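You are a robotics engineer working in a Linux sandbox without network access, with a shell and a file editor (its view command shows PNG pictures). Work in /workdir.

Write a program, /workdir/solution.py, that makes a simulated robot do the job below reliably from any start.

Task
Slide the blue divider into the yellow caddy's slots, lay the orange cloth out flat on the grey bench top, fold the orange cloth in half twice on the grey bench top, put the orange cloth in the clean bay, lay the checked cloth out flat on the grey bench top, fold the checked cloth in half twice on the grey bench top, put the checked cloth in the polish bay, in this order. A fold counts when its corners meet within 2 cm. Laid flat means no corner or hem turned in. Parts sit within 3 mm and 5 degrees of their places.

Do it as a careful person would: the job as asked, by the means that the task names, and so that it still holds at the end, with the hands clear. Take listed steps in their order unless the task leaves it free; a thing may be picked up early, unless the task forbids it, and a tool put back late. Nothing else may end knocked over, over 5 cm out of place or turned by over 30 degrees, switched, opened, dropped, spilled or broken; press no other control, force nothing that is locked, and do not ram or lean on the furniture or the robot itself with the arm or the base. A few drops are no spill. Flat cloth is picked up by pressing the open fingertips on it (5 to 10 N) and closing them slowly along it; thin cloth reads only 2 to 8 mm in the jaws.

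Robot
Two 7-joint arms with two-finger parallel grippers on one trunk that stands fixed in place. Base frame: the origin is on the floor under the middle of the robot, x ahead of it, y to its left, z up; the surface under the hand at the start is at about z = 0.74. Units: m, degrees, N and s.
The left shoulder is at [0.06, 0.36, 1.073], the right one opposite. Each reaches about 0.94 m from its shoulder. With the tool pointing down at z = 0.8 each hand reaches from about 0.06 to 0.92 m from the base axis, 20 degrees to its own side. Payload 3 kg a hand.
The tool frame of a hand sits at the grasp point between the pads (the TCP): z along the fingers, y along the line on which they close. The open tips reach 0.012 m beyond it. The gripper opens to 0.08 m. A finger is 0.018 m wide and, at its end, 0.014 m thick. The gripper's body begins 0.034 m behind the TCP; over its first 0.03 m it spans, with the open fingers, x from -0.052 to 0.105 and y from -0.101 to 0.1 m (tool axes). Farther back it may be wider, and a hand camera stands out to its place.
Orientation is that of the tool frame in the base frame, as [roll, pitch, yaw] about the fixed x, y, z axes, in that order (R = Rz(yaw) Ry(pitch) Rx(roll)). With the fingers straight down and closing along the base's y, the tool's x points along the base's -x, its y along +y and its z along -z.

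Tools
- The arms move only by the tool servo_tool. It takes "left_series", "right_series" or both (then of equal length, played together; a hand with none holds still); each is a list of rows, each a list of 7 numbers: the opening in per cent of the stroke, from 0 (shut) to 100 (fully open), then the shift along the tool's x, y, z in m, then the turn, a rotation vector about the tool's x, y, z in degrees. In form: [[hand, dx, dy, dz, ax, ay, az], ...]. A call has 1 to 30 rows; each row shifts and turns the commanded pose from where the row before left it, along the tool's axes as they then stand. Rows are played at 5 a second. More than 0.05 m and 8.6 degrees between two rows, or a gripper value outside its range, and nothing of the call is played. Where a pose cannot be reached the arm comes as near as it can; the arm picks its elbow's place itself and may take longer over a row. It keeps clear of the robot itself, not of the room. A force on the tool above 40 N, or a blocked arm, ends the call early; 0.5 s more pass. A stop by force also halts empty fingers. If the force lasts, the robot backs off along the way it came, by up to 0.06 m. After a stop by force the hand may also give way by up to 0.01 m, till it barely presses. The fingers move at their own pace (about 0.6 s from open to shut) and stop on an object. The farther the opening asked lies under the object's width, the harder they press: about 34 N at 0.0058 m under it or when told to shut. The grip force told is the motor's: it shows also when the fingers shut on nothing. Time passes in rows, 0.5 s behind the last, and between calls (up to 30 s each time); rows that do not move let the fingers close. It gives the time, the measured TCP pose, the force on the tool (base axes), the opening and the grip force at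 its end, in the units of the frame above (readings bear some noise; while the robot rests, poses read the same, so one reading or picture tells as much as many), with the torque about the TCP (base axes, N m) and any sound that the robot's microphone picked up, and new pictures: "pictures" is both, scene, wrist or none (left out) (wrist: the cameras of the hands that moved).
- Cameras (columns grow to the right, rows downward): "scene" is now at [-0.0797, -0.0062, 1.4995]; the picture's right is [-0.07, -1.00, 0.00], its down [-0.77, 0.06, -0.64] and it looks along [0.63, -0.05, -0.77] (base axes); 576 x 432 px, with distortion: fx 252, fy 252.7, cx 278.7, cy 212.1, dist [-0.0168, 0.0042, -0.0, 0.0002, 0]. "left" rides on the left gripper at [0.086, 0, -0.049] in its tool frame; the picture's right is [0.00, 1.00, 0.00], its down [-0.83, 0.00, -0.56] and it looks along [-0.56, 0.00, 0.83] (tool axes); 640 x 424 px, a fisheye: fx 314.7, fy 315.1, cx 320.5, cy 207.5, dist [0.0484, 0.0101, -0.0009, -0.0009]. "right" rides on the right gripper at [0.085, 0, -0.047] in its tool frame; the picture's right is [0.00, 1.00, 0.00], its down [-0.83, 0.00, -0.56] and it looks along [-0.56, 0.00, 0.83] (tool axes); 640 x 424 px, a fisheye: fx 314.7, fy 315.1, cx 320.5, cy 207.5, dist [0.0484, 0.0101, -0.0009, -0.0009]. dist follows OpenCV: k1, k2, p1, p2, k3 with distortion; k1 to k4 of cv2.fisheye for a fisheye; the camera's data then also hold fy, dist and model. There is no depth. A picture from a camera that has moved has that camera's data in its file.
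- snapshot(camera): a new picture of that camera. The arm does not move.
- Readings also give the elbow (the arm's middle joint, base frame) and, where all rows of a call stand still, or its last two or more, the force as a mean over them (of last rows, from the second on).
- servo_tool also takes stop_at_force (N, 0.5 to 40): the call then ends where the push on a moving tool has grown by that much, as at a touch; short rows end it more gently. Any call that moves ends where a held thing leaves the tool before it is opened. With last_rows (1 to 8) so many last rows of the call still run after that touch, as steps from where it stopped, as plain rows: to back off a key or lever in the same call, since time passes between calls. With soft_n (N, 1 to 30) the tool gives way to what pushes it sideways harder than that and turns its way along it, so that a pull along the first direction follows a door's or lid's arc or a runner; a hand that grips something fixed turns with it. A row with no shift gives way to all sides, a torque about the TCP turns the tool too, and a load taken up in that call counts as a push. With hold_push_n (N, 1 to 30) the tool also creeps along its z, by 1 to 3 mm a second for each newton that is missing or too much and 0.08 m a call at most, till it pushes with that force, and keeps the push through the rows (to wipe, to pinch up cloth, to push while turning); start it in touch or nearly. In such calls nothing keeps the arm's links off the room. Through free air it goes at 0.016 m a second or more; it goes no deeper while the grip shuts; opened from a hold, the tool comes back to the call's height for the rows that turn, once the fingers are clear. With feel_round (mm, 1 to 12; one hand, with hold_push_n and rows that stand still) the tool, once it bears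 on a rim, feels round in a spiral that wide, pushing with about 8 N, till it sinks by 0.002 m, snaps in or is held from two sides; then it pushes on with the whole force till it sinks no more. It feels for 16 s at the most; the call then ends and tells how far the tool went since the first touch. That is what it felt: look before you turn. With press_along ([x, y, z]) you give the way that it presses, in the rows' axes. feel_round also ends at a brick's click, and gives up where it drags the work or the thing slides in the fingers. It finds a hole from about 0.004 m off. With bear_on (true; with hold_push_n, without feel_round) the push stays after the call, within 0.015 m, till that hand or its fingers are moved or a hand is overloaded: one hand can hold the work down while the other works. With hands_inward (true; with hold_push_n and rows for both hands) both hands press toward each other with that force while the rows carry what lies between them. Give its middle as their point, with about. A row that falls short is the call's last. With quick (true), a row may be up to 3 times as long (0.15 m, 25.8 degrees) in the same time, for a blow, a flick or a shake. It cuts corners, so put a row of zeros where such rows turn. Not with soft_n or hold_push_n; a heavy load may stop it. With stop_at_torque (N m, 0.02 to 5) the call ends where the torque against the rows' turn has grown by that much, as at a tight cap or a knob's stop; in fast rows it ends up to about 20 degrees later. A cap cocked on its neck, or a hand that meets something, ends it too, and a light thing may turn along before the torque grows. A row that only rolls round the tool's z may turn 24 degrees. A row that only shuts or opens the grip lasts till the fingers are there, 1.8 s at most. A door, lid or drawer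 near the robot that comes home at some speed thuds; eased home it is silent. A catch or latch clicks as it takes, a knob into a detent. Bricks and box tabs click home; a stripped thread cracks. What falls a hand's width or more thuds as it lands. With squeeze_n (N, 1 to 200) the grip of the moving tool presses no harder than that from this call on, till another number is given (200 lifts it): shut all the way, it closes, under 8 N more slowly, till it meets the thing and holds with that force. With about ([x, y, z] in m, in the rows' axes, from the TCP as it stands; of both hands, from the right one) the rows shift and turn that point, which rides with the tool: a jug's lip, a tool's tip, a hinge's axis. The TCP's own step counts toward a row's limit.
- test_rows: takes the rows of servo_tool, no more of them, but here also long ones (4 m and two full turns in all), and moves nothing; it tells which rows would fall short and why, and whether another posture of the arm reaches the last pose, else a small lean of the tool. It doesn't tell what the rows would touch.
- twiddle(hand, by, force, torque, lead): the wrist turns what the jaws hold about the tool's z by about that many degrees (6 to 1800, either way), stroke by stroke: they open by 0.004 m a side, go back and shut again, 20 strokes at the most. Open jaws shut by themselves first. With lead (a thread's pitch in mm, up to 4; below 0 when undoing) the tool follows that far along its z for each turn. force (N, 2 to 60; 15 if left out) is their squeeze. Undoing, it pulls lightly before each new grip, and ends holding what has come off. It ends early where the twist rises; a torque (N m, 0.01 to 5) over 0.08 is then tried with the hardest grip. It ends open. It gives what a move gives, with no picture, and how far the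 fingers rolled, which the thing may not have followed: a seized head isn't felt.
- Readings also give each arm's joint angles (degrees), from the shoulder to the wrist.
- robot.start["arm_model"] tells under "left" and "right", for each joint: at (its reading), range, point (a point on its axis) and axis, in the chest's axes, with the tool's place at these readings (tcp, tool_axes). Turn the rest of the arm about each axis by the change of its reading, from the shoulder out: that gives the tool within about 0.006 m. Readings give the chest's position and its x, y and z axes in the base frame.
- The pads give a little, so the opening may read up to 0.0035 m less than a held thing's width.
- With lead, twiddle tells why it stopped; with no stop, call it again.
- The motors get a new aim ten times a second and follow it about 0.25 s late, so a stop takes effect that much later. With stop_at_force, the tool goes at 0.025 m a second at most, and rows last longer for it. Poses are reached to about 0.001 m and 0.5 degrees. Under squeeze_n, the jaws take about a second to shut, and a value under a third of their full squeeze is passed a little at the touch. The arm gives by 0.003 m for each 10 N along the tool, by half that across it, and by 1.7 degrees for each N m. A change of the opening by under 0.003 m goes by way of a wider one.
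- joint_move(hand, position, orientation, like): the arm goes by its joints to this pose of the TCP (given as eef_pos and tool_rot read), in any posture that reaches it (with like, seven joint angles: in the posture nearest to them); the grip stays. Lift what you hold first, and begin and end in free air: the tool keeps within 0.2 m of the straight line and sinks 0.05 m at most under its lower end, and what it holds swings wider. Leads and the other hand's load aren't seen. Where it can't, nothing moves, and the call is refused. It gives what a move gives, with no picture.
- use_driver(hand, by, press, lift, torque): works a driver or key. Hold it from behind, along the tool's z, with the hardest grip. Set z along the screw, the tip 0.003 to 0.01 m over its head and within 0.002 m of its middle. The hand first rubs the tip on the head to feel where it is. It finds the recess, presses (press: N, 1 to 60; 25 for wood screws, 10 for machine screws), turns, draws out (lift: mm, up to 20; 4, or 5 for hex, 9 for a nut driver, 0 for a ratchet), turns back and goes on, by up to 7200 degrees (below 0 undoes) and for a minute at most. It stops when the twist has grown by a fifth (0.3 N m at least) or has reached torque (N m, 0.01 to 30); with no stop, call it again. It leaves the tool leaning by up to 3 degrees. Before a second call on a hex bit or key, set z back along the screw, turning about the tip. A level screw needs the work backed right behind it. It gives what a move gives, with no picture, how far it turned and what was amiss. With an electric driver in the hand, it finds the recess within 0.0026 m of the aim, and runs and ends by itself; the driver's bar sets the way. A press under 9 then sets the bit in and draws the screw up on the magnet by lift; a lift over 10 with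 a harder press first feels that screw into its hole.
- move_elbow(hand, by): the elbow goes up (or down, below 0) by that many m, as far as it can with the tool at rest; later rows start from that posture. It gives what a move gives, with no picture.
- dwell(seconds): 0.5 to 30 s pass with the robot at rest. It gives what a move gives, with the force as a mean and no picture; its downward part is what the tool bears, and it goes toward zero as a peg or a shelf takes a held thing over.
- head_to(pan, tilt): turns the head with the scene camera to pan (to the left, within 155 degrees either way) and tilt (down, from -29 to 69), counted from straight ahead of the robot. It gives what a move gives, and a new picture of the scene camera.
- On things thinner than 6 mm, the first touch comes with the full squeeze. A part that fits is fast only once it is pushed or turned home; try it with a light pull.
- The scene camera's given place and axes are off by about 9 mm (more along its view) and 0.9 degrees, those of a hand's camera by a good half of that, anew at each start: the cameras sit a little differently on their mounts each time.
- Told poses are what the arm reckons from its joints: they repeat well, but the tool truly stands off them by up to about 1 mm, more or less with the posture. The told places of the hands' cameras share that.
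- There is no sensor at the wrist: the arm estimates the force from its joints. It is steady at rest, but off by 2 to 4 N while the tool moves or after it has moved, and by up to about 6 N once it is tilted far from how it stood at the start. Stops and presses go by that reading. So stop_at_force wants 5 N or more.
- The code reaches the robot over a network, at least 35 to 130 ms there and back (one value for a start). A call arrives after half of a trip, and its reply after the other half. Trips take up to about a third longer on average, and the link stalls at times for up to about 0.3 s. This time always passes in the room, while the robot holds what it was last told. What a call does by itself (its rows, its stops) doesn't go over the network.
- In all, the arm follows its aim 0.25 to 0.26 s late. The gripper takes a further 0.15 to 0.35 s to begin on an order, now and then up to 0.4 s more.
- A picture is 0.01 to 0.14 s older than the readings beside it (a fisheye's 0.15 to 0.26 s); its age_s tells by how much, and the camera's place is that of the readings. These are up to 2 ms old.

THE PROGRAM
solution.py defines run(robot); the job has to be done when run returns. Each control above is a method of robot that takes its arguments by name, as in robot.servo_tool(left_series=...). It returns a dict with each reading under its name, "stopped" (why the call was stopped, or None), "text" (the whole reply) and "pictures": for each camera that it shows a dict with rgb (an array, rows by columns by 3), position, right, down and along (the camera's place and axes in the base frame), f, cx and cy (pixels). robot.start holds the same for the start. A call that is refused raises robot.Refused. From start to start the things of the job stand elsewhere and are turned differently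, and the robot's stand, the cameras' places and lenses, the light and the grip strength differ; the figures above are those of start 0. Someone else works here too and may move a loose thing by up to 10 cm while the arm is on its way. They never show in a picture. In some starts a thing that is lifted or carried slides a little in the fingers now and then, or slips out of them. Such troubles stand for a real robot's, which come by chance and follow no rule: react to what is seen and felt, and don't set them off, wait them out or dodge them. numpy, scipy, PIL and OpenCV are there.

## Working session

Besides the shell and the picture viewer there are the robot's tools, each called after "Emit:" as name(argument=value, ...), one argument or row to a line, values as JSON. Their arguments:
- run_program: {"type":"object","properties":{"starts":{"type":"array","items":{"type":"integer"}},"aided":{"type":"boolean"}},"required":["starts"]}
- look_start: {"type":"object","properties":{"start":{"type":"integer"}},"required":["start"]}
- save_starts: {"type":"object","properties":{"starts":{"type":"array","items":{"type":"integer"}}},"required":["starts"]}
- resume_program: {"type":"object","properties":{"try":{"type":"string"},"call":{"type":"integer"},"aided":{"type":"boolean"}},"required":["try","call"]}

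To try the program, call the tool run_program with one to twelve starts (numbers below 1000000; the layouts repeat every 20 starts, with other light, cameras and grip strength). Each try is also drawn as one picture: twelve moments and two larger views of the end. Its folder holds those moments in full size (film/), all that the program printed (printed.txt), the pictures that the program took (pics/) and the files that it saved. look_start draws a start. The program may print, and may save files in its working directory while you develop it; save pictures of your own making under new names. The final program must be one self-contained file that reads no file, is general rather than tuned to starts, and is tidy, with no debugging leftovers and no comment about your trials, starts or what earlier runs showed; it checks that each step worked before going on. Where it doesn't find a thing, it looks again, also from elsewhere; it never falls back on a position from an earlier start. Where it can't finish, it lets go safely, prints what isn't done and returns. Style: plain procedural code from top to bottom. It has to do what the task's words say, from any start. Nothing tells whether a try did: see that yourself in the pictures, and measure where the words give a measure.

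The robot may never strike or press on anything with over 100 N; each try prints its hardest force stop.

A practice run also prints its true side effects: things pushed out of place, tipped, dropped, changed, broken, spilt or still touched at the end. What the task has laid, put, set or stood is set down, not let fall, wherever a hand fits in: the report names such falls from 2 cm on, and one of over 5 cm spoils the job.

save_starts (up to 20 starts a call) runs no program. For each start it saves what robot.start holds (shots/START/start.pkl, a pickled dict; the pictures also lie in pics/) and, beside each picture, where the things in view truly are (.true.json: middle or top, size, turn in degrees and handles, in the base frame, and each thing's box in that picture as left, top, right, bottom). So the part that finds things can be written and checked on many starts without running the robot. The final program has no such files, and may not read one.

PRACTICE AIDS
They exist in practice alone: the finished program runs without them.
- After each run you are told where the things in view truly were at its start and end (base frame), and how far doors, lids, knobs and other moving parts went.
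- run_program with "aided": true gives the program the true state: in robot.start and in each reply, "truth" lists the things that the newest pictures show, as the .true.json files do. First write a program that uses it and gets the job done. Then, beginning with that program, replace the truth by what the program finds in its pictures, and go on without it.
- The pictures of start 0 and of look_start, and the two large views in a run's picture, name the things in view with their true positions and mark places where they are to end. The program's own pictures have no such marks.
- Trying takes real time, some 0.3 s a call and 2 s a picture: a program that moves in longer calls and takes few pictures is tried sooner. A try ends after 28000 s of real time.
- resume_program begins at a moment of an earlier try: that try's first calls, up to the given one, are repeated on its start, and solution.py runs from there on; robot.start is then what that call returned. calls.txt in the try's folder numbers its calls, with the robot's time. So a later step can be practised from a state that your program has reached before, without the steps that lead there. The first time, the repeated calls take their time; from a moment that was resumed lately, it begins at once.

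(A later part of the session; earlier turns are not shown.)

```bash
cd /workdir; cat src/90_run.py; cat src/70_fold.py
```

```text
# ---------------------------------------------------------------- the job

def work():
    """Does the steps in their order. Gives what is left undone, if anything."""
    if not survey():
        return "everything: the caddy was not found"
    if not fit_divider():
        return "the divider and both cloths"
    say("DIVIDER DONE")  #DEV
    W["name"] = "checked"  #DEV
    clear_away("checked")
    if not put_away("orange", "clean"):
        return "the orange cloth and the checked cloth"
    say("ORANGE DONE")  #DEV
    if not put_away("checked", "polish"):
        return "the checked cloth"
    say("CHECKED DONE")  #DEV
    return None


def run(robot):
    robot = Spy(robot)  #DEV
    W.update(robot=robot, now=robot.start, sunk={}, seen={}, opening=dict.fromkeys(HANDS, STROKE), chance=np.random.default_rng(0),
             mount={camera: np.zeros(6) for camera in ("scene", *HANDS)}, divider=(np.zeros(3), np.eye(3)))
    undone = work()
    if "caddy" in W:
        travel({hand: raised(resting(hand), 0.08) for hand in HANDS})
    print("Not done: " + undone if undone else "Done.")
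# ---------------------------------------------------------------- folding and putting away
# A fold is made by lifting the cloth along its middle, so that it hangs in two halves, and laying it down again.

def crease_holds(corners, insets=(0.018, 0.018), beyond=0.0):
    """Holds for both hands near the middles of the left and the right side."""
    left, right = (corners[0] + corners[3]) / 2, (corners[1] + corners[2]) / 2
    inward, ahead = unit(right - left), beyond * unit(corners[0] - corners[3])
    return pair_holds(left + insets[0] * inward + ahead, right - insets[1] * inward + ahead)


def clean_ridge(hands, opening, least, most):
    """Whether the hands hold a clean ridge. One that lacks a layer or is crumpled is smoothed out again."""
    if all(least < width(hand) < most for hand in hands):
        return True
    play({hand: [raised(pose(hand), -0.002 - 0.0002 * (i % 2)) for i in range(10)] for hand in hands}, np.linspace(0.01, opening + 0.014, 10), True)
    move({hand: raised(pose(hand), 0.03) for hand in HANDS}, step=0.01)
    log("RESTORED")  #DEV
    return False


def lift_flat(holds):
    """Pinches the flat cloth into a ridge and lifts it by that. True if both hands have it."""
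    opening = 0.043 + W["chance"].uniform(-0.001, 0.001)
    if not pinch(holds, opening):
        return False
    cl(W["name"], "gathered", "left")  #DEV
    if not clean_ridge(HANDS, opening, 0.0015, 0.0055):
        return False
    if hoist(poses(HANDS), CLOTH / 2):
        say("hoisted")  #DEV
        return True
    set_down(HANDS)
    return False


def lift_strip(holds):
    """Lifts the halved cloth along its middle. True if both hands have it.

    Pressing on the hems would take the upper one alone. So the right hand pinches the crease and draws it along,
    till both hems rise in a loop between the left hand's fingers.
    """
    opening = 0.044 + W["chance"].uniform(-0.001, 0.001)
    if not holds or not touch(holds, opening):
        return False
    start, onward = poses(HANDS), np.array([*toward(holds["left"][1]), 0, 0, 0, 0])
    aloft = {"left": raised(start["left"], 0.004), "right": raised(start["right"], 0.025)}
    W["opening"]["left"] = 0.04
    move({"left": aloft["left"]})
    gather({"right": start["right"]}, opening, 0.005)
    cl(W["name"], "gathered", "left")  #DEV
    if not clean_ridge(["right"], opening, 0.0028, 0.0072):
        return False
    for leg in ((0.0, 0.03), (0.03, 0.043), (0.043, 0.056)):
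        W["opening"]["left"] = 0.04
        move({hand: [p + way * onward for way in leg] for hand, p in aloft.items()}, step=0.012, rest=1)
        say("dragged"); cl(W["name"], "dragged", "left")  #DEV
        gather({"left": aloft["left"] + leg[1] * onward}, 0.04, 0.0, stride=0.008)
        cl(W["name"], "closed", "left")  #DEV
        if width("left") > 0.0029:
            break
    if held(HANDS) and hoist({hand: p + leg[1] * onward for hand, p in start.items()}, 0.06, CLOTH / 2):
        say("hoisted"); cl(W["name"], "hang", "left")  #DEV
        return True
    set_down(HANDS)
    return False


def folded(outline, size, ahead, slack):
    """The corners of the cloth, if it lies as a rectangle of this size with its layers on each other within the slack."""
    if outline is None:
        return None
    corners, blunt, stray = measure(outline, size, ahead)
    excess = sides_of(corners) - np.tile(size[::-1], 2)
    fine = (excess < np.tile(slack[::-1], 2)).all() and excess.min() > -0.016 and blunt < 0.014 and stray < 0.011
    log("FOLDED", fine, "blunt %.0f stray %.0f" % (1000 * blunt, 1000 * stray), "quad", np.round(1000 * sides_of(corners)), "PAIRS", pairs(W["name"]))  #DEV
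    return corners if fine else None


def as_strip(name):
    return folded(look_at(name), np.array([CLOTH, CLOTH / 2]), 35, [0.014, 0.006])


def as_square(name):
    return folded(look_at(name), np.full(2, CLOTH / 2), 0, [0.007, 0.014])


def fold_first(name, corners):
    """Halves the flat cloth and leaves it aslant, so that both hands reach across it. Gives its corners."""
    holds = crease_holds(corners, beyond=0.002)
    if not holds or not lift_flat(holds):
        return None
    gap, course = gap_of(holds), []
    pivot = np.array([max(W["front"] + 0.10, 0.435), lane() - gap - 0.02])
    for turn, height in ((0, 0.025), (18, 0.015), (36, 0.012), (55, 0.01)):
        spot = pivot + (gap + 0.02) * toward(90 - turn)
        too_far = max(0.0, np.linalg.norm(spot - SHOULDER["left"]) - 0.785)
        course.append((*spot, height, -np.degrees(too_far / 0.2), -90 - turn))
    W["seen"][name] = pivot + [0.08, 0.13]
    return as_strip(name) if draw_in(gap, CLOTH / 2, course) else None


def fold_second(name, corners):
    """Halves the cloth again, across its first crease. Gives its corners: the hems lie left and near."""
    for _ in range(4):
        holds = crease_holds(corners, (0.024, 0.01))
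        if lift_strip(holds):
            W["seen"][name] = np.array([0.49, lane() - gap_of(holds) / 2])
            laid = draw_in(gap_of(holds), CLOTH / 2, [(0.46, lane(), 0.04, 33), (0.53, lane(), 0.028, 33)], (0.05, 0, 0.04))
            return as_square(name) if laid else None
        corners = as_strip(name)
        if corners is None:
            return None
    return None


def take_folded(corners):
    """Takes the folded cloth by its last crease, with the left hand. True if that has all layers.

    Pressing on that crease would ruck the upper layer. So the right hand stands up the corner in which
    all layers are joined, and the left hand closes round the raised crease.
    """
    inward = unit(corners[3] - corners[1])
    heading, spot = bearing(inward) - 90, corners[1] + 0.011 * inward
    clasp = np.array([*(spot + 0.107 * inward + 0.058 * toward(heading)), BENCH + 0.057, heading - 180, 40, 0])
    if not (free_at("right", spot, heading) and free_at("left", clasp[:2], *clasp[3:5])):
        log("NOT FREE", spot, clasp)  #DEV
        return False
    if not pinch({"right": (spot, heading, 0.0, 1.5)}, 0.044, 0.003, inward):
        return False
    peel = [above(spot + way * inward, height, heading, lean) for way, height, lean in ((0.022, 0.004, 0), (0.047, 0.06, 3), (0.107, 0.10, 6))]
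    if move({"right": peel[1:]}, step=0.02, rest=1) and held(["right"]):
        for deeper in (0.0, 0.009):
            before, round_it = (clasp + [*(by * tool_axes(clasp)[:, 2]), 0, 0, 0] for by in (-0.06, deeper))
            W["opening"]["left"] = 0.06
            if travel({"left": before}, height=0.08) and move({"left": round_it}, step=0.015, rest=1):
                gather({"left": round_it}, 0.06, 0.0, stride=0.01)
                cl(W["name"], "edge", "left")  #DEV
                if 0.003 < width("left") < 0.008:
                    let_go(["right"], away=(*(-0.02 * toward(heading)), 0.07))
                    return travel({"right": resting("right")})
                grip(["left"], 0.06)
        travel({"left": resting("left")})
        move({"right": peel[1::-1]}, step=0.02)
    let_go(["right"])
    return False


def lay_in_bay(middle):
    """Draws the cloth that the left hand holds in over the caddy's rim, which keeps its layers together, and lets go."""
    along, sense, length, lean, start = middle + np.copysign(0.017, middle), -np.sign(middle), 0.113, -5, pose("left")

    def over(across, height):
        return above(in_caddy(along, sense * across), height, W["caddy"][2] - 180 * (middle > 0), lean)

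    lift, radius = [above(start[:2], length + spare, start[3], lean) for spare in (0.03, 0.10)], length - 0.035
    if move({"left": [*lift, over(-0.165, length + 0.10), over(-0.165, CADDY[2] + radius)]}, step=0.03, rest=2) and held(["left"]):
        say("over bay", ["left"]); cl(W["name"], "hang", "left")  #DEV
        arc = [over(-0.098 + radius * np.sin(a), CADDY[2] + radius * np.cos(a)) for a in (0, 0.4, 0.8, 1.2)]
        move({"left": [*arc, over(length - 0.10, 0.045), over(length - 0.072, 0.016)]}, step=0.015)
        say("in bay", ["left"])  #DEV
        let_go(["left"], away=(0, 0, 0.10))
        return True
    bring_out()
    return False


def stowed(name, bay):
    """Looks whether the cloth lies folded, wholly inside its bay."""
    W["seen"][name] = in_caddy(W["bay"][bay])
    outline, _ = cloth_in(view_from("left", lens_at(*W["seen"][name], 1.05, -90)), name, 0.011)
    cl(name, "stowed")  #DEV
    if outline is None:
        return False
    points = by_caddy(outline) - [W["bay"][bay], 0]
    sides = np.array(cv2.minAreaRect(points.astype(np.float32))[1])
    log("STOWED", np.round(1000 * sides), "out", np.round(1000 * np.abs(points).max(0)), "area %.2f" % (4 * area_of(outline) / CLOTH ** 2), "PAIRS", pairs(name))  #DEV
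    return np.abs(points).max() < 0.103 and sides.max() < 0.152 and area_of(outline) > 0.78 * (CLOTH / 2) ** 2


def stow(name, bay, corners):
    """Puts the folded cloth into its bay. True if it lies well there."""
    find_caddy(view_from("left", lens_at(*in_caddy(0), 1.15, -90)))
    for _ in range(3):
        if take_folded(corners):
            return lay_in_bay(W["bay"][bay]) and stowed(name, bay)
        corners = as_square(name)
        if corners is None:
            break
    return False


def unfold(name):
    """Opens a badly folded cloth: a strip by its upper layer, a square by its corners. Gives the direction in which it trails."""
    outline = look_at(name)
    if outline is None or centre_of(outline)[1] > W["caddy"][1] - 0.13 or area_of(outline) > 0.62 * CLOTH ** 2:
        return None
    log("unfold %.2f" % (area_of(outline) / CLOTH ** 2))  #DEV
    if area_of(outline) < 0.42 * CLOTH ** 2:
        return draw_out(name, outline, own_corners(outline, rectangle_around(outline, np.full(2, CLOTH / 2)))[3:])
    tips = own_corners(outline, rectangle_around(outline, np.array([CLOTH, CLOTH / 2]), 35))
    lay_afresh(name, tips[3], tips[0], 0.055)
    return None


def put_away(name, bay):
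    """Lays the cloth flat, folds it twice and stows it; after a step that fails it begins afresh."""
    W["name"] = name  #DEV
    corners = lay_flat(name, None)
    while corners is not None:
        for fold in (fold_first, fold_second):
            log(fold.__name__.upper(), name, corners is not None)  #DEV
            corners = None if corners is None else fold(name, corners)
        if corners is not None and stow(name, bay, corners):
            return True
        corners = lay_flat(name, unfold(name))
    return False
```

```bash
cd /workdir; cat src/10_motion.py src/40_cloth.py
```

```text
import cv2
import numpy as np
from scipy.optimize import least_squares
from scipy.spatial.transform import Rotation

# Measures of the bench, the parts and the hands (m).
BENCH = 0.74
FLOOR = BENCH + 0.004
CADDY = np.array([0.3793, 0.1995, 0.054])
LABEL = np.array([0.0402, 0.12, 0.0])
BAY = 0.095
DIVIDER = np.array([0.189, 0.004, 0.067])
OFF_MIDDLE = 0.022
CLOTH = 0.274
TIP = 0.012
FINGER = 0.018
STROKE = 0.08
PRESS = 0.0022
PINCH = 0.04
LENS = np.array([0.086, 0.0, -0.049])
SHOULDER = {"left": np.array([0.06, 0.36]), "right": np.array([0.06, -0.36])}
MID_HEADING = {"left": -55.0, "right": 55.0}
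HANDS = ("left", "right")

# Steps that fail are tried again until the robot's clock shows this many seconds.
PATIENCE = 3600

# What is known of the robot and the room during a run.
W = {}


# ---------------------------------------------------------------- moving
# A pose is [x, y, z, heading, lean, roll]. With no lean or roll the fingers point
# down, close across the heading, and the hand's camera looks along the heading.

def unit(v):
    return v / np.linalg.norm(v)


def bearing(v):
    return np.degrees(np.arctan2(v[1], v[0]))


def toward(heading):
    return np.array([np.cos(np.radians(heading)), np.sin(np.radians(heading))])


def wrap(angle, middle, span=360.0):
    return (angle - middle + span / 2) % span - span / 2 + middle


def spin(heading):
    return Rotation.from_euler("z", heading, degrees=True).as_matrix()


def tool_axes(p):
    return Rotation.from_euler("ZYX", [p[3], -p[4], p[5]], degrees=True).as_matrix() * [-1, 1, -1]


def pose(hand):
    axes = Rotation.from_euler("xyz", W["now"][hand + "_tool_rot"], degrees=True).as_matrix()
    heading, pitch, roll = Rotation.from_matrix(axes * [-1, 1, -1]).as_euler("ZYX", degrees=True)
    return np.array([*W["now"][hand + "_eef_pos"], wrap(heading, MID_HEADING[hand]), -pitch, roll])


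def poses(hands):
    return {hand: pose(hand) for hand in hands}


def above(xy, height, heading, lean=0.0, roll=0.0):
    """The pose with the fingertips this high over the bench."""
    under = TIP * np.cos(np.radians(lean)) + FINGER / 2 * abs(np.sin(np.radians(lean)))
    return np.array([xy[0], xy[1], BENCH + under + height, heading, lean, roll])


def lens_at(x, y, z, heading, lean=-24.0):
    """The pose that brings the hand's camera to this place."""
    p = np.array([x, y, z, heading, lean, 0.0])
    p[:3] -= tool_axes(p) @ LENS
    return p


def raised(p, by):
    return p + [0, 0, by, 0, 0, 0]


def play(paths, openings=None, pressing=False, **options):
    """Plays up to 30 poses a hand, one to a row. With no openings for the rows, those in W["opening"] hold.

    A pressing hand stays above its last pose, and its next rows count from that pose.
    """
    for hand, path in paths.items():
        last, rows = raised(pose(hand), -W["sunk"].pop(hand, 0.0)), []
        for i, p in enumerate(path):
            if openings is not None:
                W["opening"][hand] = float(openings[i])
            axes = tool_axes(last)
            turn = Rotation.from_matrix(axes.T @ tool_axes(p)).as_rotvec(degrees=True)
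            rows.append([100 * W["opening"][hand] / STROKE, *(axes.T @ (p[:3] - last[:3])).tolist(), *turn.tolist()])
            last = p
        options[hand + "_series"] = rows
    W["now"] = W["robot"].servo_tool(**options)
    if pressing and not W["now"]["stopped"]:
        W["sunk"].update({hand: np.clip(pose(hand)[2] - path[-1][2], 0, 0.008) for hand, path in paths.items()})
    return W["now"]["stopped"]


def move(ways, step=0.042, rest=0, **options):
    """Takes each hand through its poses, the hands in step. True if all arrive."""
    ways = {hand: np.atleast_2d(way) for hand, way in ways.items()}
    paths = {hand: [pose(hand)] for hand in ways}
    for i in range(max(len(way) for way in ways.values())):
        legs = {hand: way[min(i, len(way) - 1)] - paths[hand][-1] for hand, way in ways.items()}
        count = max(max(np.linalg.norm(d[:3]) / step, np.abs(d[3:]).sum() / 8.4) for d in legs.values())
        count = max(1, int(np.ceil(count)))
        for hand, d in legs.items():
            paths[hand] += [paths[hand][-1] + d * (k + 1) / count for k in range(count)]
    paths = {hand: path[1:] + path[-1:] * rest for hand, path in paths.items()}
    lead = next(iter(paths))
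    while paths[lead]:
        part = {hand: path[:30] for hand, path in paths.items()}
        stopped, done = play(part, **options), 30
        off = [np.abs(pose(hand) - path[-1]) for hand, path in part.items()]
        if stopped and "left the tool" in stopped and held(ways):
            # A thick pinch of cloth has only settled in the fingers.
            done = max(1, np.argmin([np.abs(p - pose(lead))[:3].sum() for p in part[lead]]))
        elif stopped or max(max(d[:3].max() / 0.008, d[3:].max() / 4) for d in off) > 1:
            if not (stopped and "as much as" in stopped): log("   SHORT", np.round(off, 3).tolist(), W["now"]["text"].split("\n")[-1][:250])  #DEV
            return False
        paths = {hand: path[done:] for hand, path in paths.items()}
    return True


def grip(hands, opening, rows=1, **options):
    """Sets the opening of these hands, which stand still."""
    for hand in hands:
        W["opening"][hand] = opening
    return play({hand: [pose(hand)] * rows for hand in hands}, **options)


def width(hand):
    return W["now"][hand + "_grip_width"]


def held(hands):
    return all(0.0012 < width(hand) < 0.02 for hand in hands)


def let_go(hands, opening=0.035, away=(0, 0, 0.06)):
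    grip(hands, opening)
    move({hand: pose(hand) + [*away, 0, 0, 0] for hand in hands}, step=0.025)


def straighten(hand):
    """Swings the elbow back over the line from the shoulder to the hand, away from the wall."""
    p, q = pose(hand), W["now"][hand + "_joint angles"]
    aim, mirror = bearing(p[:2] - SHOULDER[hand]), -1 if hand == "left" else 1
    like = [mirror * aim, q[1], 0.0, q[3], 0.0, q[5], mirror * (aim - p[3])]
    log("   straighten", hand, q)  #DEV
    try:
        W["now"] = W["robot"].joint_move(hand=hand, position=p[:3].tolist(), orientation=W["now"][hand + "_tool_rot"], like=[float(a) for a in like])
    except W["robot"].Refused:
        log("   REFUSED")  #DEV
        pass


def travel(goals, height=0.10, **options):
    """Brings free hands to their goals, the fingertips at least this high on the way."""
    ways, level = {}, BENCH + TIP + height
    for hand, goal in goals.items():
        if abs(W["now"][hand + "_joint angles"][2]) > {"left": 45, "right": 18}[hand]:
            move({hand: raised(pose(hand), max(0, level - pose(hand)[2]))})
            straighten(hand)
        way = np.atleast_2d(goal)
        start = pose(hand)
        ways[hand] = [raised(start, max(0, level - start[2])), raised(way[0], max(0, level - way[0][2])), *way]
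    return move(ways, **options)


def resting(hand):
    """Where a hand waits, out of the other's way."""
    y = W["caddy"][1]
    return above([0.52, y - 0.04], 0.16, -90) if hand == "left" else above([0.60, y - 0.56], 0.20, 80)


# ---------------------------------------------------------------- cloths in pictures

def cloth_in(picture, name, height=0.003):
    """The cloth's outline at this height over the bench, as points 4 mm apart, and whether all of it shows."""
    cell, x0, y0 = 0.002, W["front"] - 0.06, W["wall"] + 0.004
    view, clear = top_view(picture, (x0, x0 + 0.74), (y0, W["caddy"][1] + 0.35), BENCH + height, cell)
    tone = cv2.GaussianBlur(balanced(view), (0, 0), 0.6)
    red, green, blue = np.moveaxis(tone / (tone.mean(2, keepdims=True) + 0.03), 2, 0)
    if name == "orange":
        mask = (red - green > 0.42) & (green > 0.9 * blue) & (green < 0.66 * red)
    else:
        squares = clear & (green - red > 0.10) & (green - blue > 0.06)
        foreign = grown((red - blue > 0.27) | (green - blue > 0.45) | (blue - green > 0.2), 1)
        mask = (green - blue > 0.045) & grown(squares, 16) & ~foreign
    mask = cv2.morphologyEx((mask & clear).astype(np.uint8), cv2.MORPH_OPEN, np.ones((3, 3), np.uint8))
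    parts = blobs(mask, 600)
    if not parts:
        return None, False
    part = filled(parts[0])
    rim = rim_of(part)[:, ::-1] * cell + [x0, y0]
    rim = np.mean([np.roll(rim, k, 0) for k in (-1, 0, 1)], axis=0)
    way = np.concatenate([[0], np.cumsum(np.linalg.norm(np.diff(rim, axis=0), axis=1))])
    even = np.arange(0, way[-1], 0.004)
    return np.column_stack([np.interp(even, way, rim[:, k]) for k in (0, 1)]), not (grown(part, 3) & ~clear).any()


def area_of(outline):
    return cv2.contourArea(outline.astype(np.float32))


def centre_of(outline):
    m = cv2.moments(outline.astype(np.float32))
    return np.array([m["m10"], m["m01"]]) / m["m00"]


def depth_in(outline, points):
    """How far each point lies inside the outline."""
    ring = outline.astype(np.float32)
    return np.array([cv2.pointPolygonTest(ring, (float(x), float(y)), True) for x, y in points])


def look_at(name):
    """The cloth's outline, seen from above by the right hand; None if it is nowhere to be seen."""
    middle = np.array([W["front"] + 0.22, W["caddy"][1] - 0.37])
    places = [middle + d for d in ([0, 0], [0.15, -0.25], [0.15, 0.15], [-0.05, 0.28])]
    spot, outline = W["seen"].get(name, middle), None
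    for _ in range(6):
        spot, last = np.clip(spot, [0.46, W["wall"] + 0.16], [0.66, W["caddy"][1] - 0.25]), outline
        picture = view_from("right", lens_at(*spot, 1.21, 90))
        W["picture"] = picture  #DEV
        outline, whole = cloth_in(picture, name)
        if outline is not None:
            W["seen"][name] = spot = (outline.min(0) + outline.max(0)) / 2
        elif places:
            spot = places.pop(0)
        if whole or (outline is None and not places) or (outline is not None and last is not None):
            break
    snapshot_log(name, outline)  #DEV
    return outline


def rectangle_around(outline, size, ahead=0.0):
    """The corners of the rectangle of this size whose sides run along most of the outline.

    Seen roughly along the heading ahead, they come as far left, far right, near right, near left; size is (along, across).
    """
    best = (-np.inf, None)
    for heading in ahead + np.arange(-45, 45, 1.0):
        axes = spin(heading)[:2, :2]
        points = outline @ axes
        low, high = np.percentile(points, [3, 97], axis=0)
        options = np.array([low + size / 2, (low + high) / 2, high - size / 2])
        for middle in ([a, b] for a in options[:, 0] for b in options[:, 1]):
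            outside = (np.abs(points - middle) - size / 2).max(1)
            score = np.exp(-(outside / 0.006) ** 2).sum() - (outside > 0.012).sum()
            if score > best[0]:
                best = (score, (middle + np.array([[1, 1], [1, -1], [-1, -1], [-1, 1]]) * size / 2) @ axes.T)
    return best[1]


def trued(outline, corners):
    """The corners at which the outline's sides meet, each side taken as a straight line near the rectangle's."""
    lines = []
    for a, b in zip(corners, np.roll(corners, -1, 0)):
        p, q = (np.median(nearest(outline, a + np.linspace(*part, 15)[:, None] * (b - a)), axis=0) for part in ((0.08, 0.45), (0.55, 0.92)))
        lines.append(np.cross([*p, 1], [*q, 1]))
    meets = np.cross(np.roll(lines, 1, 0), lines)
    return np.clip(meets[:, :2] / (meets[:, 2:] + 1e-12), corners - 0.1, corners + 0.1)


def nearest(outline, points):
    return outline[np.linalg.norm(outline[None] - points[:, None], axis=2).argmin(1)]


def own_corners(outline, corners):
    """The outline's points that stand out farthest toward the rectangle's corners."""
    outward = corners - corners.mean(0)
    return outline[(outward @ outline.T).argmax(1)]


def sides_of(corners):
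    return np.linalg.norm(np.roll(corners, -1, 0) - corners, axis=1)


def measure(outline, size, ahead=0.0):
    """Takes the outline as a four-sided shape of about this size.

    Gives its corners, how far the outline stays from the worst of them, and how far it strays from the sides.
    """
    corners = trued(outline, rectangle_around(outline, size, ahead))
    sides = np.vstack([a + np.linspace(0.1, 0.9, 17)[:, None] * (b - a) for a, b in zip(corners, np.roll(corners, -1, 0))])
    blunt, inside = (np.linalg.norm(nearest(outline, points) - points, axis=1).max() for points in (corners, sides))
    return corners, blunt, max(inside, -depth_in(corners, outline).min())


def tips_of(outline, trail):
    """The outline's tips, each with a guess (0 to 1) whether it is a corner of the cloth.

    What hung lowest is a corner, so the tips that lie farthest along the trail of the last laying count most.
    """
    before, after = np.roll(outline, 6, 0) - outline, np.roll(outline, -6, 0) - outline
    angle = np.abs(wrap(bearing(before.T) - bearing(after.T), 0))
    hull = cv2.convexHull(outline.astype(np.float32))[:, 0]
    sharpest = angle <= np.min([np.roll(angle, k) for k in range(-5, 6)], axis=0)
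    tips = []
    for i in np.flatnonzero(sharpest & (angle < 155) & (depth_in(hull, outline) < 0.008)):
        likely = 0.45 * np.clip((130 - angle[i]) / 35, 0, 1)
        if trail is not None:
            likely += 0.55 * np.clip(1 - ((outline - outline[i]) @ trail).max() / 0.10, 0, 1)
        tips.append((outline[i], likely))
    return tips
```

```bash
cd /workdir; cat src/50_handling.py; cat dev/aid.py; cat dev/b.sh build.sh; cat dev/res.py; nproc
```

```text
# ---------------------------------------------------------------- handling cloth
# A hold is (place, heading, lean); holds come in a dict by hand.

def lane():
    """The y along which the left hand lays cloth down, clear of the caddy."""
    return W["caddy"][1] - 0.255


def free_at(hand, xy, heading, lean=0.0):
    """Whether the hand reaches the bench there, clear of the wall and the caddy."""
    reach = np.linalg.norm(xy - 0.2 * np.sin(np.radians(lean)) * toward(heading) - SHOULDER[hand])
    if not 0.30 < reach < 0.805 or abs(heading - MID_HEADING[hand]) > 125 or xy[0] < W["front"] + 0.02:
        return False
    body = [[a, b] for a in (-0.112, -0.03, 0.052) for b in (-0.10, -0.05, 0, 0.05, 0.10) if a > -0.1 or abs(b) < 0.06]
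    body = xy + np.array(body) @ spin(heading)[:2, :2].T
    return body[:, 1].min() > W["wall"] + 0.015 and (np.abs(by_caddy(body)) - CADDY[:2] / 2).max(1).min() > 0.003


def leans(gap):
    """How far the left and the right hand lean apart to keep their wrists clear, with the fingers this far apart."""
    both = max(0.205 - gap, 0) / 0.2
    left = max(both / 2, min(both, 0.26))
    return np.degrees(np.arcsin([left, both - left]))


def spot_near(outline, tip, heading, fingers):
    """The place on the cloth nearest to one of its tips; with fingers, both open fingertips stand on the cloth there."""
    grid = tip + np.mgrid[-0.045:0.046:0.003, -0.045:0.046:0.003].reshape(2, -1).T
    finger = (PINCH / 2 + 0.007) * toward(heading + 90)
    lack = 4 * (0.014 - depth_in(outline, grid)).clip(0)
    for side in (-1, 1):
        lack += 1.25 * fingers * (0.004 - depth_in(outline, grid + side * finger)).clip(0)
    return grid[np.argmin(np.linalg.norm(grid - tip, axis=1) + lack)]


def pair_holds(a, b):
    """Holds for both hands at these places, the fingers closing across the line between them; None if out of reach."""
    left, right = (a, b) if a[1] > b[1] else (b, a)
    heading, gap = bearing(right - left), np.linalg.norm(right - left)
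    if gap < 0.09 or not bearing(left - SHOULDER["left"]) - 118 < heading < bearing(right - SHOULDER["right"]) - 60:
        return None
    holds = {"left": (left, heading, leans(gap)[0]), "right": (right, heading + 180, leans(gap)[1])}
    return holds if all(free_at(hand, *holds[hand]) for hand in HANDS) else None


def tip_holds(outline, a, b, fingers):
    return pair_holds(*(spot_near(outline, tip, bearing(b - a), fingers) for tip in (a, b)))


def gap_of(holds):
    return np.linalg.norm(holds["left"][0] - holds["right"][0])


def touch(holds, opening, level=0.0):
    """Sets the open fingertips on the cloth, which lies at this level over the bench. Arms in each other's way lean farther apart."""
    for hand in holds:
        W["opening"][hand] = opening
    for spare in (0, 3, 6):
        ways = {hand: [above(xy, level + height, heading, min(lean + spare, 20), *roll) for height in (0.07, 0.025, 0.009, 0.004, 0.001)]
                for hand, (xy, heading, lean, *roll) in holds.items()}
        if travel({hand: ways[hand][:2] if hand in ways else resting(hand) for hand in HANDS}, height=0.07 + level):
            move({hand: way[2:] for hand, way in ways.items()}, step=0.009, rest=1)
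            say("touch", holds)  #DEV
            return True
        if W["now"]["stopped"]:
            break
    return False


def gather(start, opening, press, pinned=(0.0, 0.0), stride=0.005):
    """Closes the fingers slowly along the cloth, pressing this far below the start. With pinned, the finger on that side stays put."""
    gap = opening
    for _ in range(4):
        gaps = [gap, *np.linspace(gap, 0, int(gap / stride) + 2), 0, 0]
        creep = [np.array([*np.multiply(pinned, opening - g) / 2, -press - 0.0002 * (i % 2), 0, 0, 0]) for i, g in enumerate([gap, *gaps[:-1]])]
        if not play({hand: [p + shift for shift in creep] for hand, p in start.items()}, gaps, True, squeeze_n=30):
            break
        gap, press = min(gap, max(width(hand) for hand in start)), 0.8 * press
    say("pinch", start)  #DEV


def pinch(holds, opening, press=PRESS, pinned=(0.0, 0.0), level=0.0):
    """Presses the open fingertips on the cloth and closes them. True if each hand has some."""
    if not touch(holds, opening, level):
        return False
    gather(poses(holds), opening, press, pinned)
    if held(holds):
        return True
    let_go(holds)
    return False


def slide(holds, shift, turn=0.0):
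    """Draws the cloth along the bench under the pressing fingertips, and turns it about their middle."""
    if touch(holds, 0.02):
        down = {hand: raised(pose(hand), -0.7 * PRESS) for hand in holds}
        middle = np.mean([p[:2] for p in down.values()], axis=0)
        move({hand: [np.array([*(middle + t * shift + spin(t * turn)[:2, :2] @ (p[:2] - middle)), p[2], p[3] + t * turn, *p[4:]])
                     for t in np.linspace(-0.06, 1, 18).clip(0) ** 1.7] for hand, p in down.items()}, step=0.03, rest=1, pressing=True)
        say("slid", holds)  #DEV
        move({hand: raised(pose(hand), 0.03) for hand in holds}, step=0.015)


def abreast(gap, x, y, height, tilt=0.0, heading=-90.0):
    """Poses for both hands side by side, the left one at x, y; with tilt the fingers point toward the robot."""
    return {"left": above([x, y], height, heading, leans(gap)[0], -tilt),
            "right": above([x, y] + gap * toward(heading), height, heading + 180, leans(gap)[1], tilt)}


def carry(gap, course, **options):
    """Takes both hands side by side through a course. True if they still hold the cloth."""
    return move({hand: [abreast(gap, *stop)[hand] for stop in course] for hand in HANDS}, **options) and held(HANDS)


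def hoist(starts, *heights):
    """Lifts the hands to these heights over their starts; two hands lean a little apart as they rise."""
    apart = np.array([0, 0, 0, 0, 4 * (len(starts) - 1), 0])
    return move({hand: [raised(p, height) + apart for height in heights] for hand, p in starts.items()}, step=0.025) and held(starts)


def set_down(hands):
    """Brings whatever the hands still hold back over the bench, lowers it and lets go."""
    say("SET DOWN", hands)  #DEV
    if any(held([hand]) for hand in hands):
        inward = max(0.0, W["front"] + 0.25 - min(pose(hand)[0] for hand in hands))
        upright = {hand: pose(hand) * [1, 1, 1, 1, 1, 0] + [inward, 0, 0.02, 0, 0, 0] for hand in hands}
        move({hand: [p, above(p[:2], 0.03, *p[3:])] for hand, p in upright.items()}, step=0.03)
    let_go(hands)


def draw_in(gap, length, course, away=(0, 0, 0.06)):
    """Lets the held cloth down before the bench's edge and draws it in over that edge, which smooths it."""
    out, y, lean = W["front"] - 0.035, lane(), leans(gap)[0]
    fine = carry(gap, [(out, y, length, 45 - 0.8 * lean), (out, y, 0.045 + 0.0006 * lean, 45 - 0.8 * lean)], rest=1)
    say("out")  #DEV
    if fine and carry(gap, course, step=0.025):
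        say("laid")  #DEV
        let_go(HANDS, 0.03, away)
        return True
    set_down(HANDS)
    return False



import time
STARTS={0: [0.543, 0.2934, 0.9866], 1: [0.4734, 0.2556, 1.0824], 2: [0.5218, 0.212, 1.0417], 3: [0.5691, 0.2068, 1.0203], 4: [0.5251, 0.1282, 0.9927], 5: [0.6208, 0.2337, 1.0762], 6: [0.5815, 0.1917, 0.9908], 7: [0.5793, 0.2485, 0.992], 8: [0.5557, 0.1659, 1.095], 9: [0.6393, 0.2428, 1.0041], 10: [0.4792, 0.0734, 0.9965], 11: [0.6127, 0.2671, 1.0768], 12: [0.5164, 0.1738, 1.0063], 13: [0.5843, 0.2169, 1.0846], 14: [0.6298, 0.282, 1.0693], 15: [0.5476, 0.2002, 1.0675], 16: [0.5257, 0.1527, 0.9993], 17: [0.534, 0.1495, 1.0515], 18: [0.5488, 0.2823, 1.0899], 19: [0.6439, 0.2283, 1.0689]}
LOG=open("log.txt","w")
T0=time.time()
def log(*a):
    print(*a,file=LOG,flush=True)
def start_no():
    p=np.array(W["robot"].start["left_eef_pos"])
    return min(STARTS,key=lambda i:np.linalg.norm(p-STARTS[i]))
TR={}
def note(r):
    if r and r.get("truth"):
        for o in r["truth"]: TR[o["name"]]=o
def truth(name):
    t=TR.get(name)
    if name=="blue divider" and t: return (t["centre"],t["yaw"],t["tilt"])
    if name=="yellow wiper caddy" and not t: return {"centre":None}
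    return t
class Spy:
    def __init__(s,r):
        s.r=r; s.start=r.start; s.Refused=r.Refused; s.n=0; note(r.start)
    def __getattr__(s,k):
        f=getattr(s.r,k)
        def g(**kw):
            out=f(**kw); s.n+=1; note(out)
            if out.get("stopped") and "as much as was asked" not in out["stopped"]: log("   STOP call",s.n,out["stopped"][:150])
            return out
        return g

def say(tag="",hands=("left","right")):
    n = W["now"]
    log(tag, "#%d t=%.0f(%.0f)" % (W["robot"].n,n["clock"],time.time()-T0), *["| %s %s F%s w%.1f" % (h[0].upper(), np.round(n[h + "_eef_pos"],4).tolist(), n[h + "_wrist_force"], 1000*n[h + "_grip_width"]) for h in hands], "elb %.2f" % (n["right_elbow"][1]-W.get("wall",0)), np.round(n["right_joint angles"]).astype(int).tolist())
def cl(name,tag="",cam=None):
    if cam and TR: photo(cam)
    t = truth(name+" cloth")
    if not t: return
    c=np.array(t["own_corners"])
    log("   ",tag, name[:3], np.round(c*1000).astype(int).tolist(), "open",t["lies_open"], "top",t["top_z"],"sides",np.round(1000*np.linalg.norm(c-np.roll(c,-1,0),axis=1)).astype(int).tolist())
    return c
SHOT=[0]
def snapshot_log(name,outline):
    import pickle
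    SHOT[0]+=1
    say("look%02d"%SHOT[0],[])
    cl(name,"seen")
    x0,y0=W["front"]-0.03,W["wall"]
    v,_=top_view(W["picture"],(x0,x0+0.56),(y0,y0+0.72),BENCH+0.003,0.0015)
    v=np.clip(balanced(v)*130,0,255).astype(np.uint8)[:,:,::-1].copy()
    px=lambda p:(int((p[1]-y0)/0.0015),int((p[0]-x0)/0.0015))
    if outline is not None:
        for p in outline[::3]: cv2.circle(v,px(p),0,(255,255,0),-1)
    t=truth(name+" cloth")
    if t:
        for p in t["own_corners"]: cv2.circle(v,px(p),3,(0,255,255),1)
    cv2.imwrite("top%02d.png"%SHOT[0],v[::-1,::-1])
    pickle.dump(dict(name=name,outline=outline,truth=t,call=W["robot"].n,W={k:W[k] for k in ("front","wall","caddy","mount","picture")}),open("top%02d.pkl"%SHOT[0],"wb"))
def tr(name=None):
    return np.array(truth((name or W["name"])+" cloth")["own_corners"])
def off_true(points):
    if not truth(W["name"]+" cloth"): return None
    return np.round(1000*np.linalg.norm(tr()[None,:,:2]-np.array(points)[:,None],axis=2).min(1))
def pairs(name):
    if not truth(name+" cloth"): return None
    t=tr(name); return np.round(np.sort([np.linalg.norm(p-q) for k,p in enumerate(t) for q in t[:k]])*1000)

PATIENCE=900
#!/bin/bash
# b.sh xNN "k=v,..."
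cd /workdir; ./build.sh dev ../dev/$1.py >/dev/null && echo "OVER=dict($2)" >> solution.py && python3 -m py_compile solution.py && echo built
#!/bin/bash
# build.sh dev [runfile] | final
cd /workdir/src
if [ "$1" = final ]; then cat [0-8]*.py 90_run.py | grep -v '#DEV' > ../solution.py
else cat [0-8]*.py ../dev/aid.py ../dev/res.py ${2:-90_run.py} > ../solution.py; fi
python3 -m py_compile ../solution.py && wc -l ../solution.py
RES={241.4: {'name': 'orange', 'front': 0.34208435888835287, 'wall': -0.5369542169068311, 'caddy': [0.5741319450181103, 0.2505155365018907, 0.058362006211089903], 'mount': {'scene': [0.0, 0.0, 0.0, 0.0, 0.0, 0.0], 'left': [-0.6654260947486519, 1.770433662605897, 3.665647494503297, -0.1310479181949261, 0.4157454791867619, 0.10691973470668001], 'right': [4.317076256791709, -0.3531287347451754, -1.5036062277020426, -0.5581362086591972, -0.314615263615269, -0.004459903730035129]}, 'seen': [0.5204037765752983, -0.13692467261355287], 'tag': '35:111:9'}, 266.2: {'name': 'orange', 'front': 0.34479071496611546, 'wall': -0.543386136130463, 'caddy': [0.5749908330762588, 0.2509314226081467, -0.08521404283424742], 'mount': {'scene': [0.0, 0.0, 0.0, 0.0, 0.0, 0.0], 'left': [-1.587412594439711, 2.068652340459797, -9.176607692666272, -0.42518305648024685, -0.30590082212308267, -0.4735199680574019], 'right': [-5.8558567985981265, 1.116860967641644, 0.3173033433336024, 0.3426168916796327, 0.25407824167759185, 0.12365679468315435]}, 'seen': [0.5278099219264994, -0.1394748850386627], 'tag': '35:102:9'}, 423.9: {'name': 'orange', 'front': 0.2956421027972872, 'wall': -0.5429033051793672, 'caddy': [0.5259788640565216, 0.24928750937869792, -0.12768694649702525], 'mount': {'scene': [0.0, 0.0, 0.0, 0.0, 0.0, 0.0], 'left': [-1.7550478324340948, 7.698591240947004, 3.541405938254285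, -0.06879471013433394, -0.16591946462622262, -0.11867782815923442], 'right': [-4.6029172686472695, -3.3130418100474057, -0.354464075342575, -0.3180438876745496, 0.22643200982301995, 0.20023418595067252]}, 'seen': [0.5156421027972872, -0.13976324979166488], 'tag': '35:105:14'}}

import random,os
RND=random.Random(os.urandom(8))
def resume(robot,key=None):
    robot=Spy(robot); r=RES[key or min(RES,key=lambda t:abs(t-robot.start["clock"]))]
    W.update(robot=robot, now=robot.start, sunk={}, opening={h:float(np.clip(robot.start[h+"_grip_width"],0,STROKE)) for h in HANDS}, seen={r["name"]:np.array(r["seen"])}, chance=np.random.default_rng(RND.randrange(10**6)),
             mount={c:np.array(m) for c,m in r["mount"].items()}, divider=(np.zeros(3), np.eye(3)),front=r["front"],wall=r["wall"],caddy=np.array(r["caddy"]),name=r["name"],bay=dict(clean=BAY,polish=-BAY))
    log("RESUMED",r["tag"]); return r["name"]
2
```

```bash
cd /workdir; cat dev/t_f3.py | head -60; python3 dev/t_f3.py 062 2>&1 | tail -80
```

```text
# corner offsets through fold 2 and the stow, in the cloth's own axes: u = crease2 -> near hem, v = crease1 -> hem side; layers sorted
import sys,re,glob,json,numpy as np
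def C(l): return np.array(json.loads(re.search(r'(\[\[.*?\]\])',l).group(1)),float)
for f in sorted(glob.glob('/workdir/runs/%s_start*/log.txt'%sys.argv[1])):
    L=open(f).read().split('\n'); st=re.search(r'start(\d+)',f).group(1); last=None; order=None
    for i,l in enumerate(L):
        if l.strip().startswith('seen'): last=C(l)
        if l.startswith('FOLDED') and 'PAIRS [' in l:
            p=[float(x) for x in re.search(r'PAIRS \[(.*)\]',l).group(1).split()]
            if p[5]>200:
                c=last; far=np.argsort(-c[:,0])[:2]; near=np.argsort(-c[:,0])[2:]
                top=lambda ix:ix[np.argsort(-c[ix,2])]
                far,near=top(far),top(near); order=[near[0],near[1],far[1],far[0]]
                a=np.radians(35); U=np.array([np.cos(a),np.sin(a)]); V=np.array([-np.sin(a),np.cos(a)])
                strip='strip(top-bot) near u%+3.0f v%+3.0f far u%+3.0f v%+3.0f'%(-(c[near[0]]-c[near[1]])[:2]@U,(c[near[0]]-c[near[1]])[:2]@V,(c[far[0]]-c[far[1]])[:2]@U,(c[far[0]]-c[far[1]])[:2]@V)
            else:
                c=last[order]; d=c-np.median(c,0)
                print(st,strip,'| fold',' '.join('(%+3.0f,%+3.0f,%2.0f)'%(-x[0],x[1],z-740) for x,z in zip(d,c[:,2])),'max %2.0f'%p[5],l.split()[1],re.search(r'quad \[(.*?)\]',l).group(1).replace('.',''))
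        for tag in ('edge','stowed'):
            if l.strip().startswith(tag+' ') and order is not None:
                c=C(l)[order]; d=c-np.median(c,0)
                if tag=='edge': uv=np.column_stack([-d[:,0],d[:,1]])
                else: s=1 if 'ora' in l else -1; uv=np.column_stack([s*d[:,1],s*d[:,0]])
                extra=re.search(r' w([\d.]+)',L[i-1]).group(1) if tag=='edge' else L[i+1][:45]
                print(' '*47,'%-6s'%tag,' '.join('(%+3.0f,%+3.0f,%2.0f)'%(*x,z-740) for x,z in zip(uv,c[:,2])),'max %2.0f'%max(np.linalg.norm(a-b) for a in c for b in c),extra)
124 strip(top-bot) near u -2 v +1 far u -1 v -2 | fold ( -0, -0, 6) ( +4, -2, 5) ( -0, +0, 4) ( -4, +2, 1) max  9 True 135 137 135 140
                                                edge   ( +2, +0, 4) ( +4, -2, 3) ( -2, -0, 2) ( -6, +0, 1) max 11 3.7
                                                stowed ( +2, -3,11) ( +4, -2, 9) ( -2, +2, 8) ( -8, +4, 5) max 14 STOWED [143. 140.] out [77. 78.] area 1.01 PA
125 strip(top-bot) near u -3 v -2 far u +2 v -3 | fold ( -2, -1,10) ( +2, +1, 4) ( +2, -2, 3) ( -6, +2, 1) max 10 True 134 137 138 142
                                                edge   ( -0, +0, 8) ( +2, +0, 3) ( +0, -3, 2) ( -8, +0, 1) max 10 3.8
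                                                stowed ( +1, -6,14) ( +1, +0, 7) ( -1, -0, 6) ( -9, +2, 5) max 16 STOWED [141. 138.] out [73. 75.] area 0.99 PA
125 strip(top-bot) near u +5 v +1 far u -7 v -1 | fold ( +0, +3,14) ( +4, -4,14) ( -0, +1,12) ( -2, -1, 1) max 15 False 136 138 140 148
126 strip(top-bot) near u +1 v -2 far u -2 v +3 | fold ( -1, +0,10) ( +2, -0, 4) ( +1, +4, 3) ( -4, -2, 1) max 10 True 134 135 138 142
                                                edge   ( -0, +0, 9) ( +3, -0, 4) ( -0, +4, 3) ( -6, -0, 1) max 10 4.4
                                                stowed ( -1, -2,16) ( +2, -0, 9) ( +1, +2, 7) ( -4, +0, 5) max 12 STOWED [142. 139.] out [77. 84.] area 1.01 PA
126 strip(top-bot) near u +3 v +1 far u -2 v +1 | fold ( -0, +1,11) ( +3, -3,10) ( -0, +1, 3) ( -3, -1, 1) max 11 True 138 139 139 143
                                                edge   ( +1, +2, 9) ( +3, -2, 7) ( -1, +1, 2) ( -5, -1, 1) max 10 4.4
                                                stowed ( +0, -4,16) ( +2, -4,15) ( -0, +4, 6) ( -4, +4, 5) max 14 STOWED [137. 135.] out [71. 77.] area 0.94 PA
127 strip(top-bot) near u -1 v -1 far u +4 v -3 | fold ( -3, +1, 5) ( +4, -1, 5) ( -3, +3, 1) ( +3, -2, 2) max  9 True 134 136 138 142
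                                                edge   ( -3, +1, 4) ( +4, -1, 4) ( -4, +2, 1) ( +3, -2, 1) max  9 4.3
                                                stowed ( -2, +2, 8) ( +5, -1, 8) ( -5, +1, 5) ( +2, -1, 5) max 11 STOWED [145. 142.] out [85. 97.] area 1.03 PA
128 strip(top-bot) near u +2 v -3 far u-15 v -7 | fold ( -6,+10, 7) (+13, -6, 2) ( +6, +6, 1) (-20,-18, 5) max 36 False 137 133 130 160
129 strip(top-bot) near u +0 v -4 far u-10 v -3 | fold ( -6, +5,15) ( +6, -1,13) ( +6, +1, 9) (-15, -1, 3) max 23 False 136 138 137 149
129 strip(top-bot) near u -4 v -1 far u +3 v +0 | fold ( +0, +1,14) ( +2, -1, 1) ( -0, -5, 4) ( -4, +4, 1) max 14 True 134 138 137 143
                                                edge   ( +1, +0,10) ( +2, +0, 1) ( -1, -8, 1) ( -7, +0, 1) max 12 3.8
                                                stowed ( +3, -8,15) ( +1, +1, 7) ( -1, -1, 6) ( -6, +6, 5) max 19 STOWED [142. 141.] out [77. 84.] area 1.00 PA
130 strip(top-bot) near u -2 v -3 far u -2 v +2 | fold ( -2, -1, 9) ( +4, +0, 9) ( +2, +0, 7) ( -4, +2, 1) max 11 True 137 135 136 143
                                                edge   ( -2, -2,10) ( +4, +0, 9) ( +2, -0, 7) ( -4, +2, 1) max 11 4.7
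                                                stowed ( -1, -4,15) ( +2, -1,11) ( +1, +1,10) ( -3, +3, 5) max 12 STOWED [141. 140.] out [82. 82.] area 1.00 PA
130 strip(top-bot) near u +2 v +0 far u -4 v +0 | fold ( -3, +2,14) ( +5, -4, 6) ( +3, -2, 4) ( -3, +2, 1) max 13 False 137 139 142 145
130 strip(top-bot) near u +3 v -1 far u -6 v -1 | fold ( -8, +5, 5) ( +8, -8, 7) ( +8, -2, 5) (-10, +2, 1) max 21 False 138 139 139 157
131 strip(top-bot) near u -4 v -4 far u +2 v -0 | fold ( -2, -4, 8) ( +4, +0, 6) ( +2, -0, 4) ( -8, +4, 2) max 12 False 131 136 143 144
131 strip(top-bot) near u -4 v -0 far u +1 v +0 | fold ( -3, +0, 6) ( +3, -0, 4) ( +4, -4, 3) ( -6, +2, 1) max 12 False 138 137 136 144
132 strip(top-bot) near u -4 v -1 far u +3 v -3 | fold ( -0, -2, 7) ( +2, +0, 5) ( -0, +0, 4) ( -6, +0, 1) max  9 True 136 137 136 141
                                                edge   ( +1, -2, 6) ( +2, +0, 4) ( -1, +0, 3) ( -7, +0, 1) max 10 4.6
                                                stowed ( +2, -8,13) ( +2, -2,10) ( -2, +2, 9) (-10, +3, 5) max 18 STOWED [143. 141.] out [81. 78.] area 1.03 PA
133 strip(top-bot) near u -3 v -2 far u -1 v -0 | fold ( -1,-10, 6) ( +6, -1, 4) ( +1, +4, 3) ( -5, +1, 1) max 14 True 136 137 139 142
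                                                edge   ( -1,-10, 6) ( +7, -1, 3) ( +1, +3, 3) ( -4, +1, 1) max 13 3.8
                                                stowed ( -0,-18,10) ( +4, -4, 8) ( +0, +4, 8) ( -6, +6, 7) max 25 STOWED [143. 143.] out [73. 77.] area 1.03 PA
133 strip(top-bot) near u -1 v +0 far u +1 v -2 | fold (+10,-41, 4) (+26,-16, 2) (-15,+16, 3) (-10,+18, 5) max 62 False 159 136 134 165
133 strip(top-bot) near u +0 v +0 far u +1 v -3 | fold ( -2, -2, 8) (+34,-28, 7) ( -2, +2, 1) ( +2, +4, 2) max 47 False 130 145 153 154
134 strip(top-bot) near u -4 v -0 far u -1 v -3 | fold ( -0, +2,10) ( +4, +0, 6) ( +0, -0, 2) ( -8, -0, 1) max 13 True 133 138 138 141
                                                edge   ( +0, +2, 9) ( +4, +0, 6) ( -0, +0, 2) (-10, +0, 1) max 14 3.7
                                                stowed ( +1, -4,15) ( +3, -2,11) ( -1, +2, 6) ( -9, +2, 5) max 15 STOWED [143. 140.] out [77. 78.] area 1.01 PA
134 strip(top-bot) near u +1 v -2 far u -3 v -0 | fold ( -2, -1,13) ( +3, +1, 4) ( +2, +1, 3) ( -3, -1, 1) max 12 False 138 136 138 145
135 strip(top-bot) near u -2 v -2 far u +0 v +0 | fold (-11, +4, 2) ( +6, +0, 4) ( +2, -0, 2) ( -2, -6, 1) max 17 True 131 139 144 143
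                                                edge   ( -7, +5, 1) ( +6, +1, 4) ( +2, -1, 2) ( -2, -5, 1) max 14 3.2
                                                stowed ( -7, -1,10) ( +2, +1, 8) ( +2, +0, 7) ( -2, +0, 5) max 10 STOWED [143. 137.] out [75. 82.] area 1.00 PA
```

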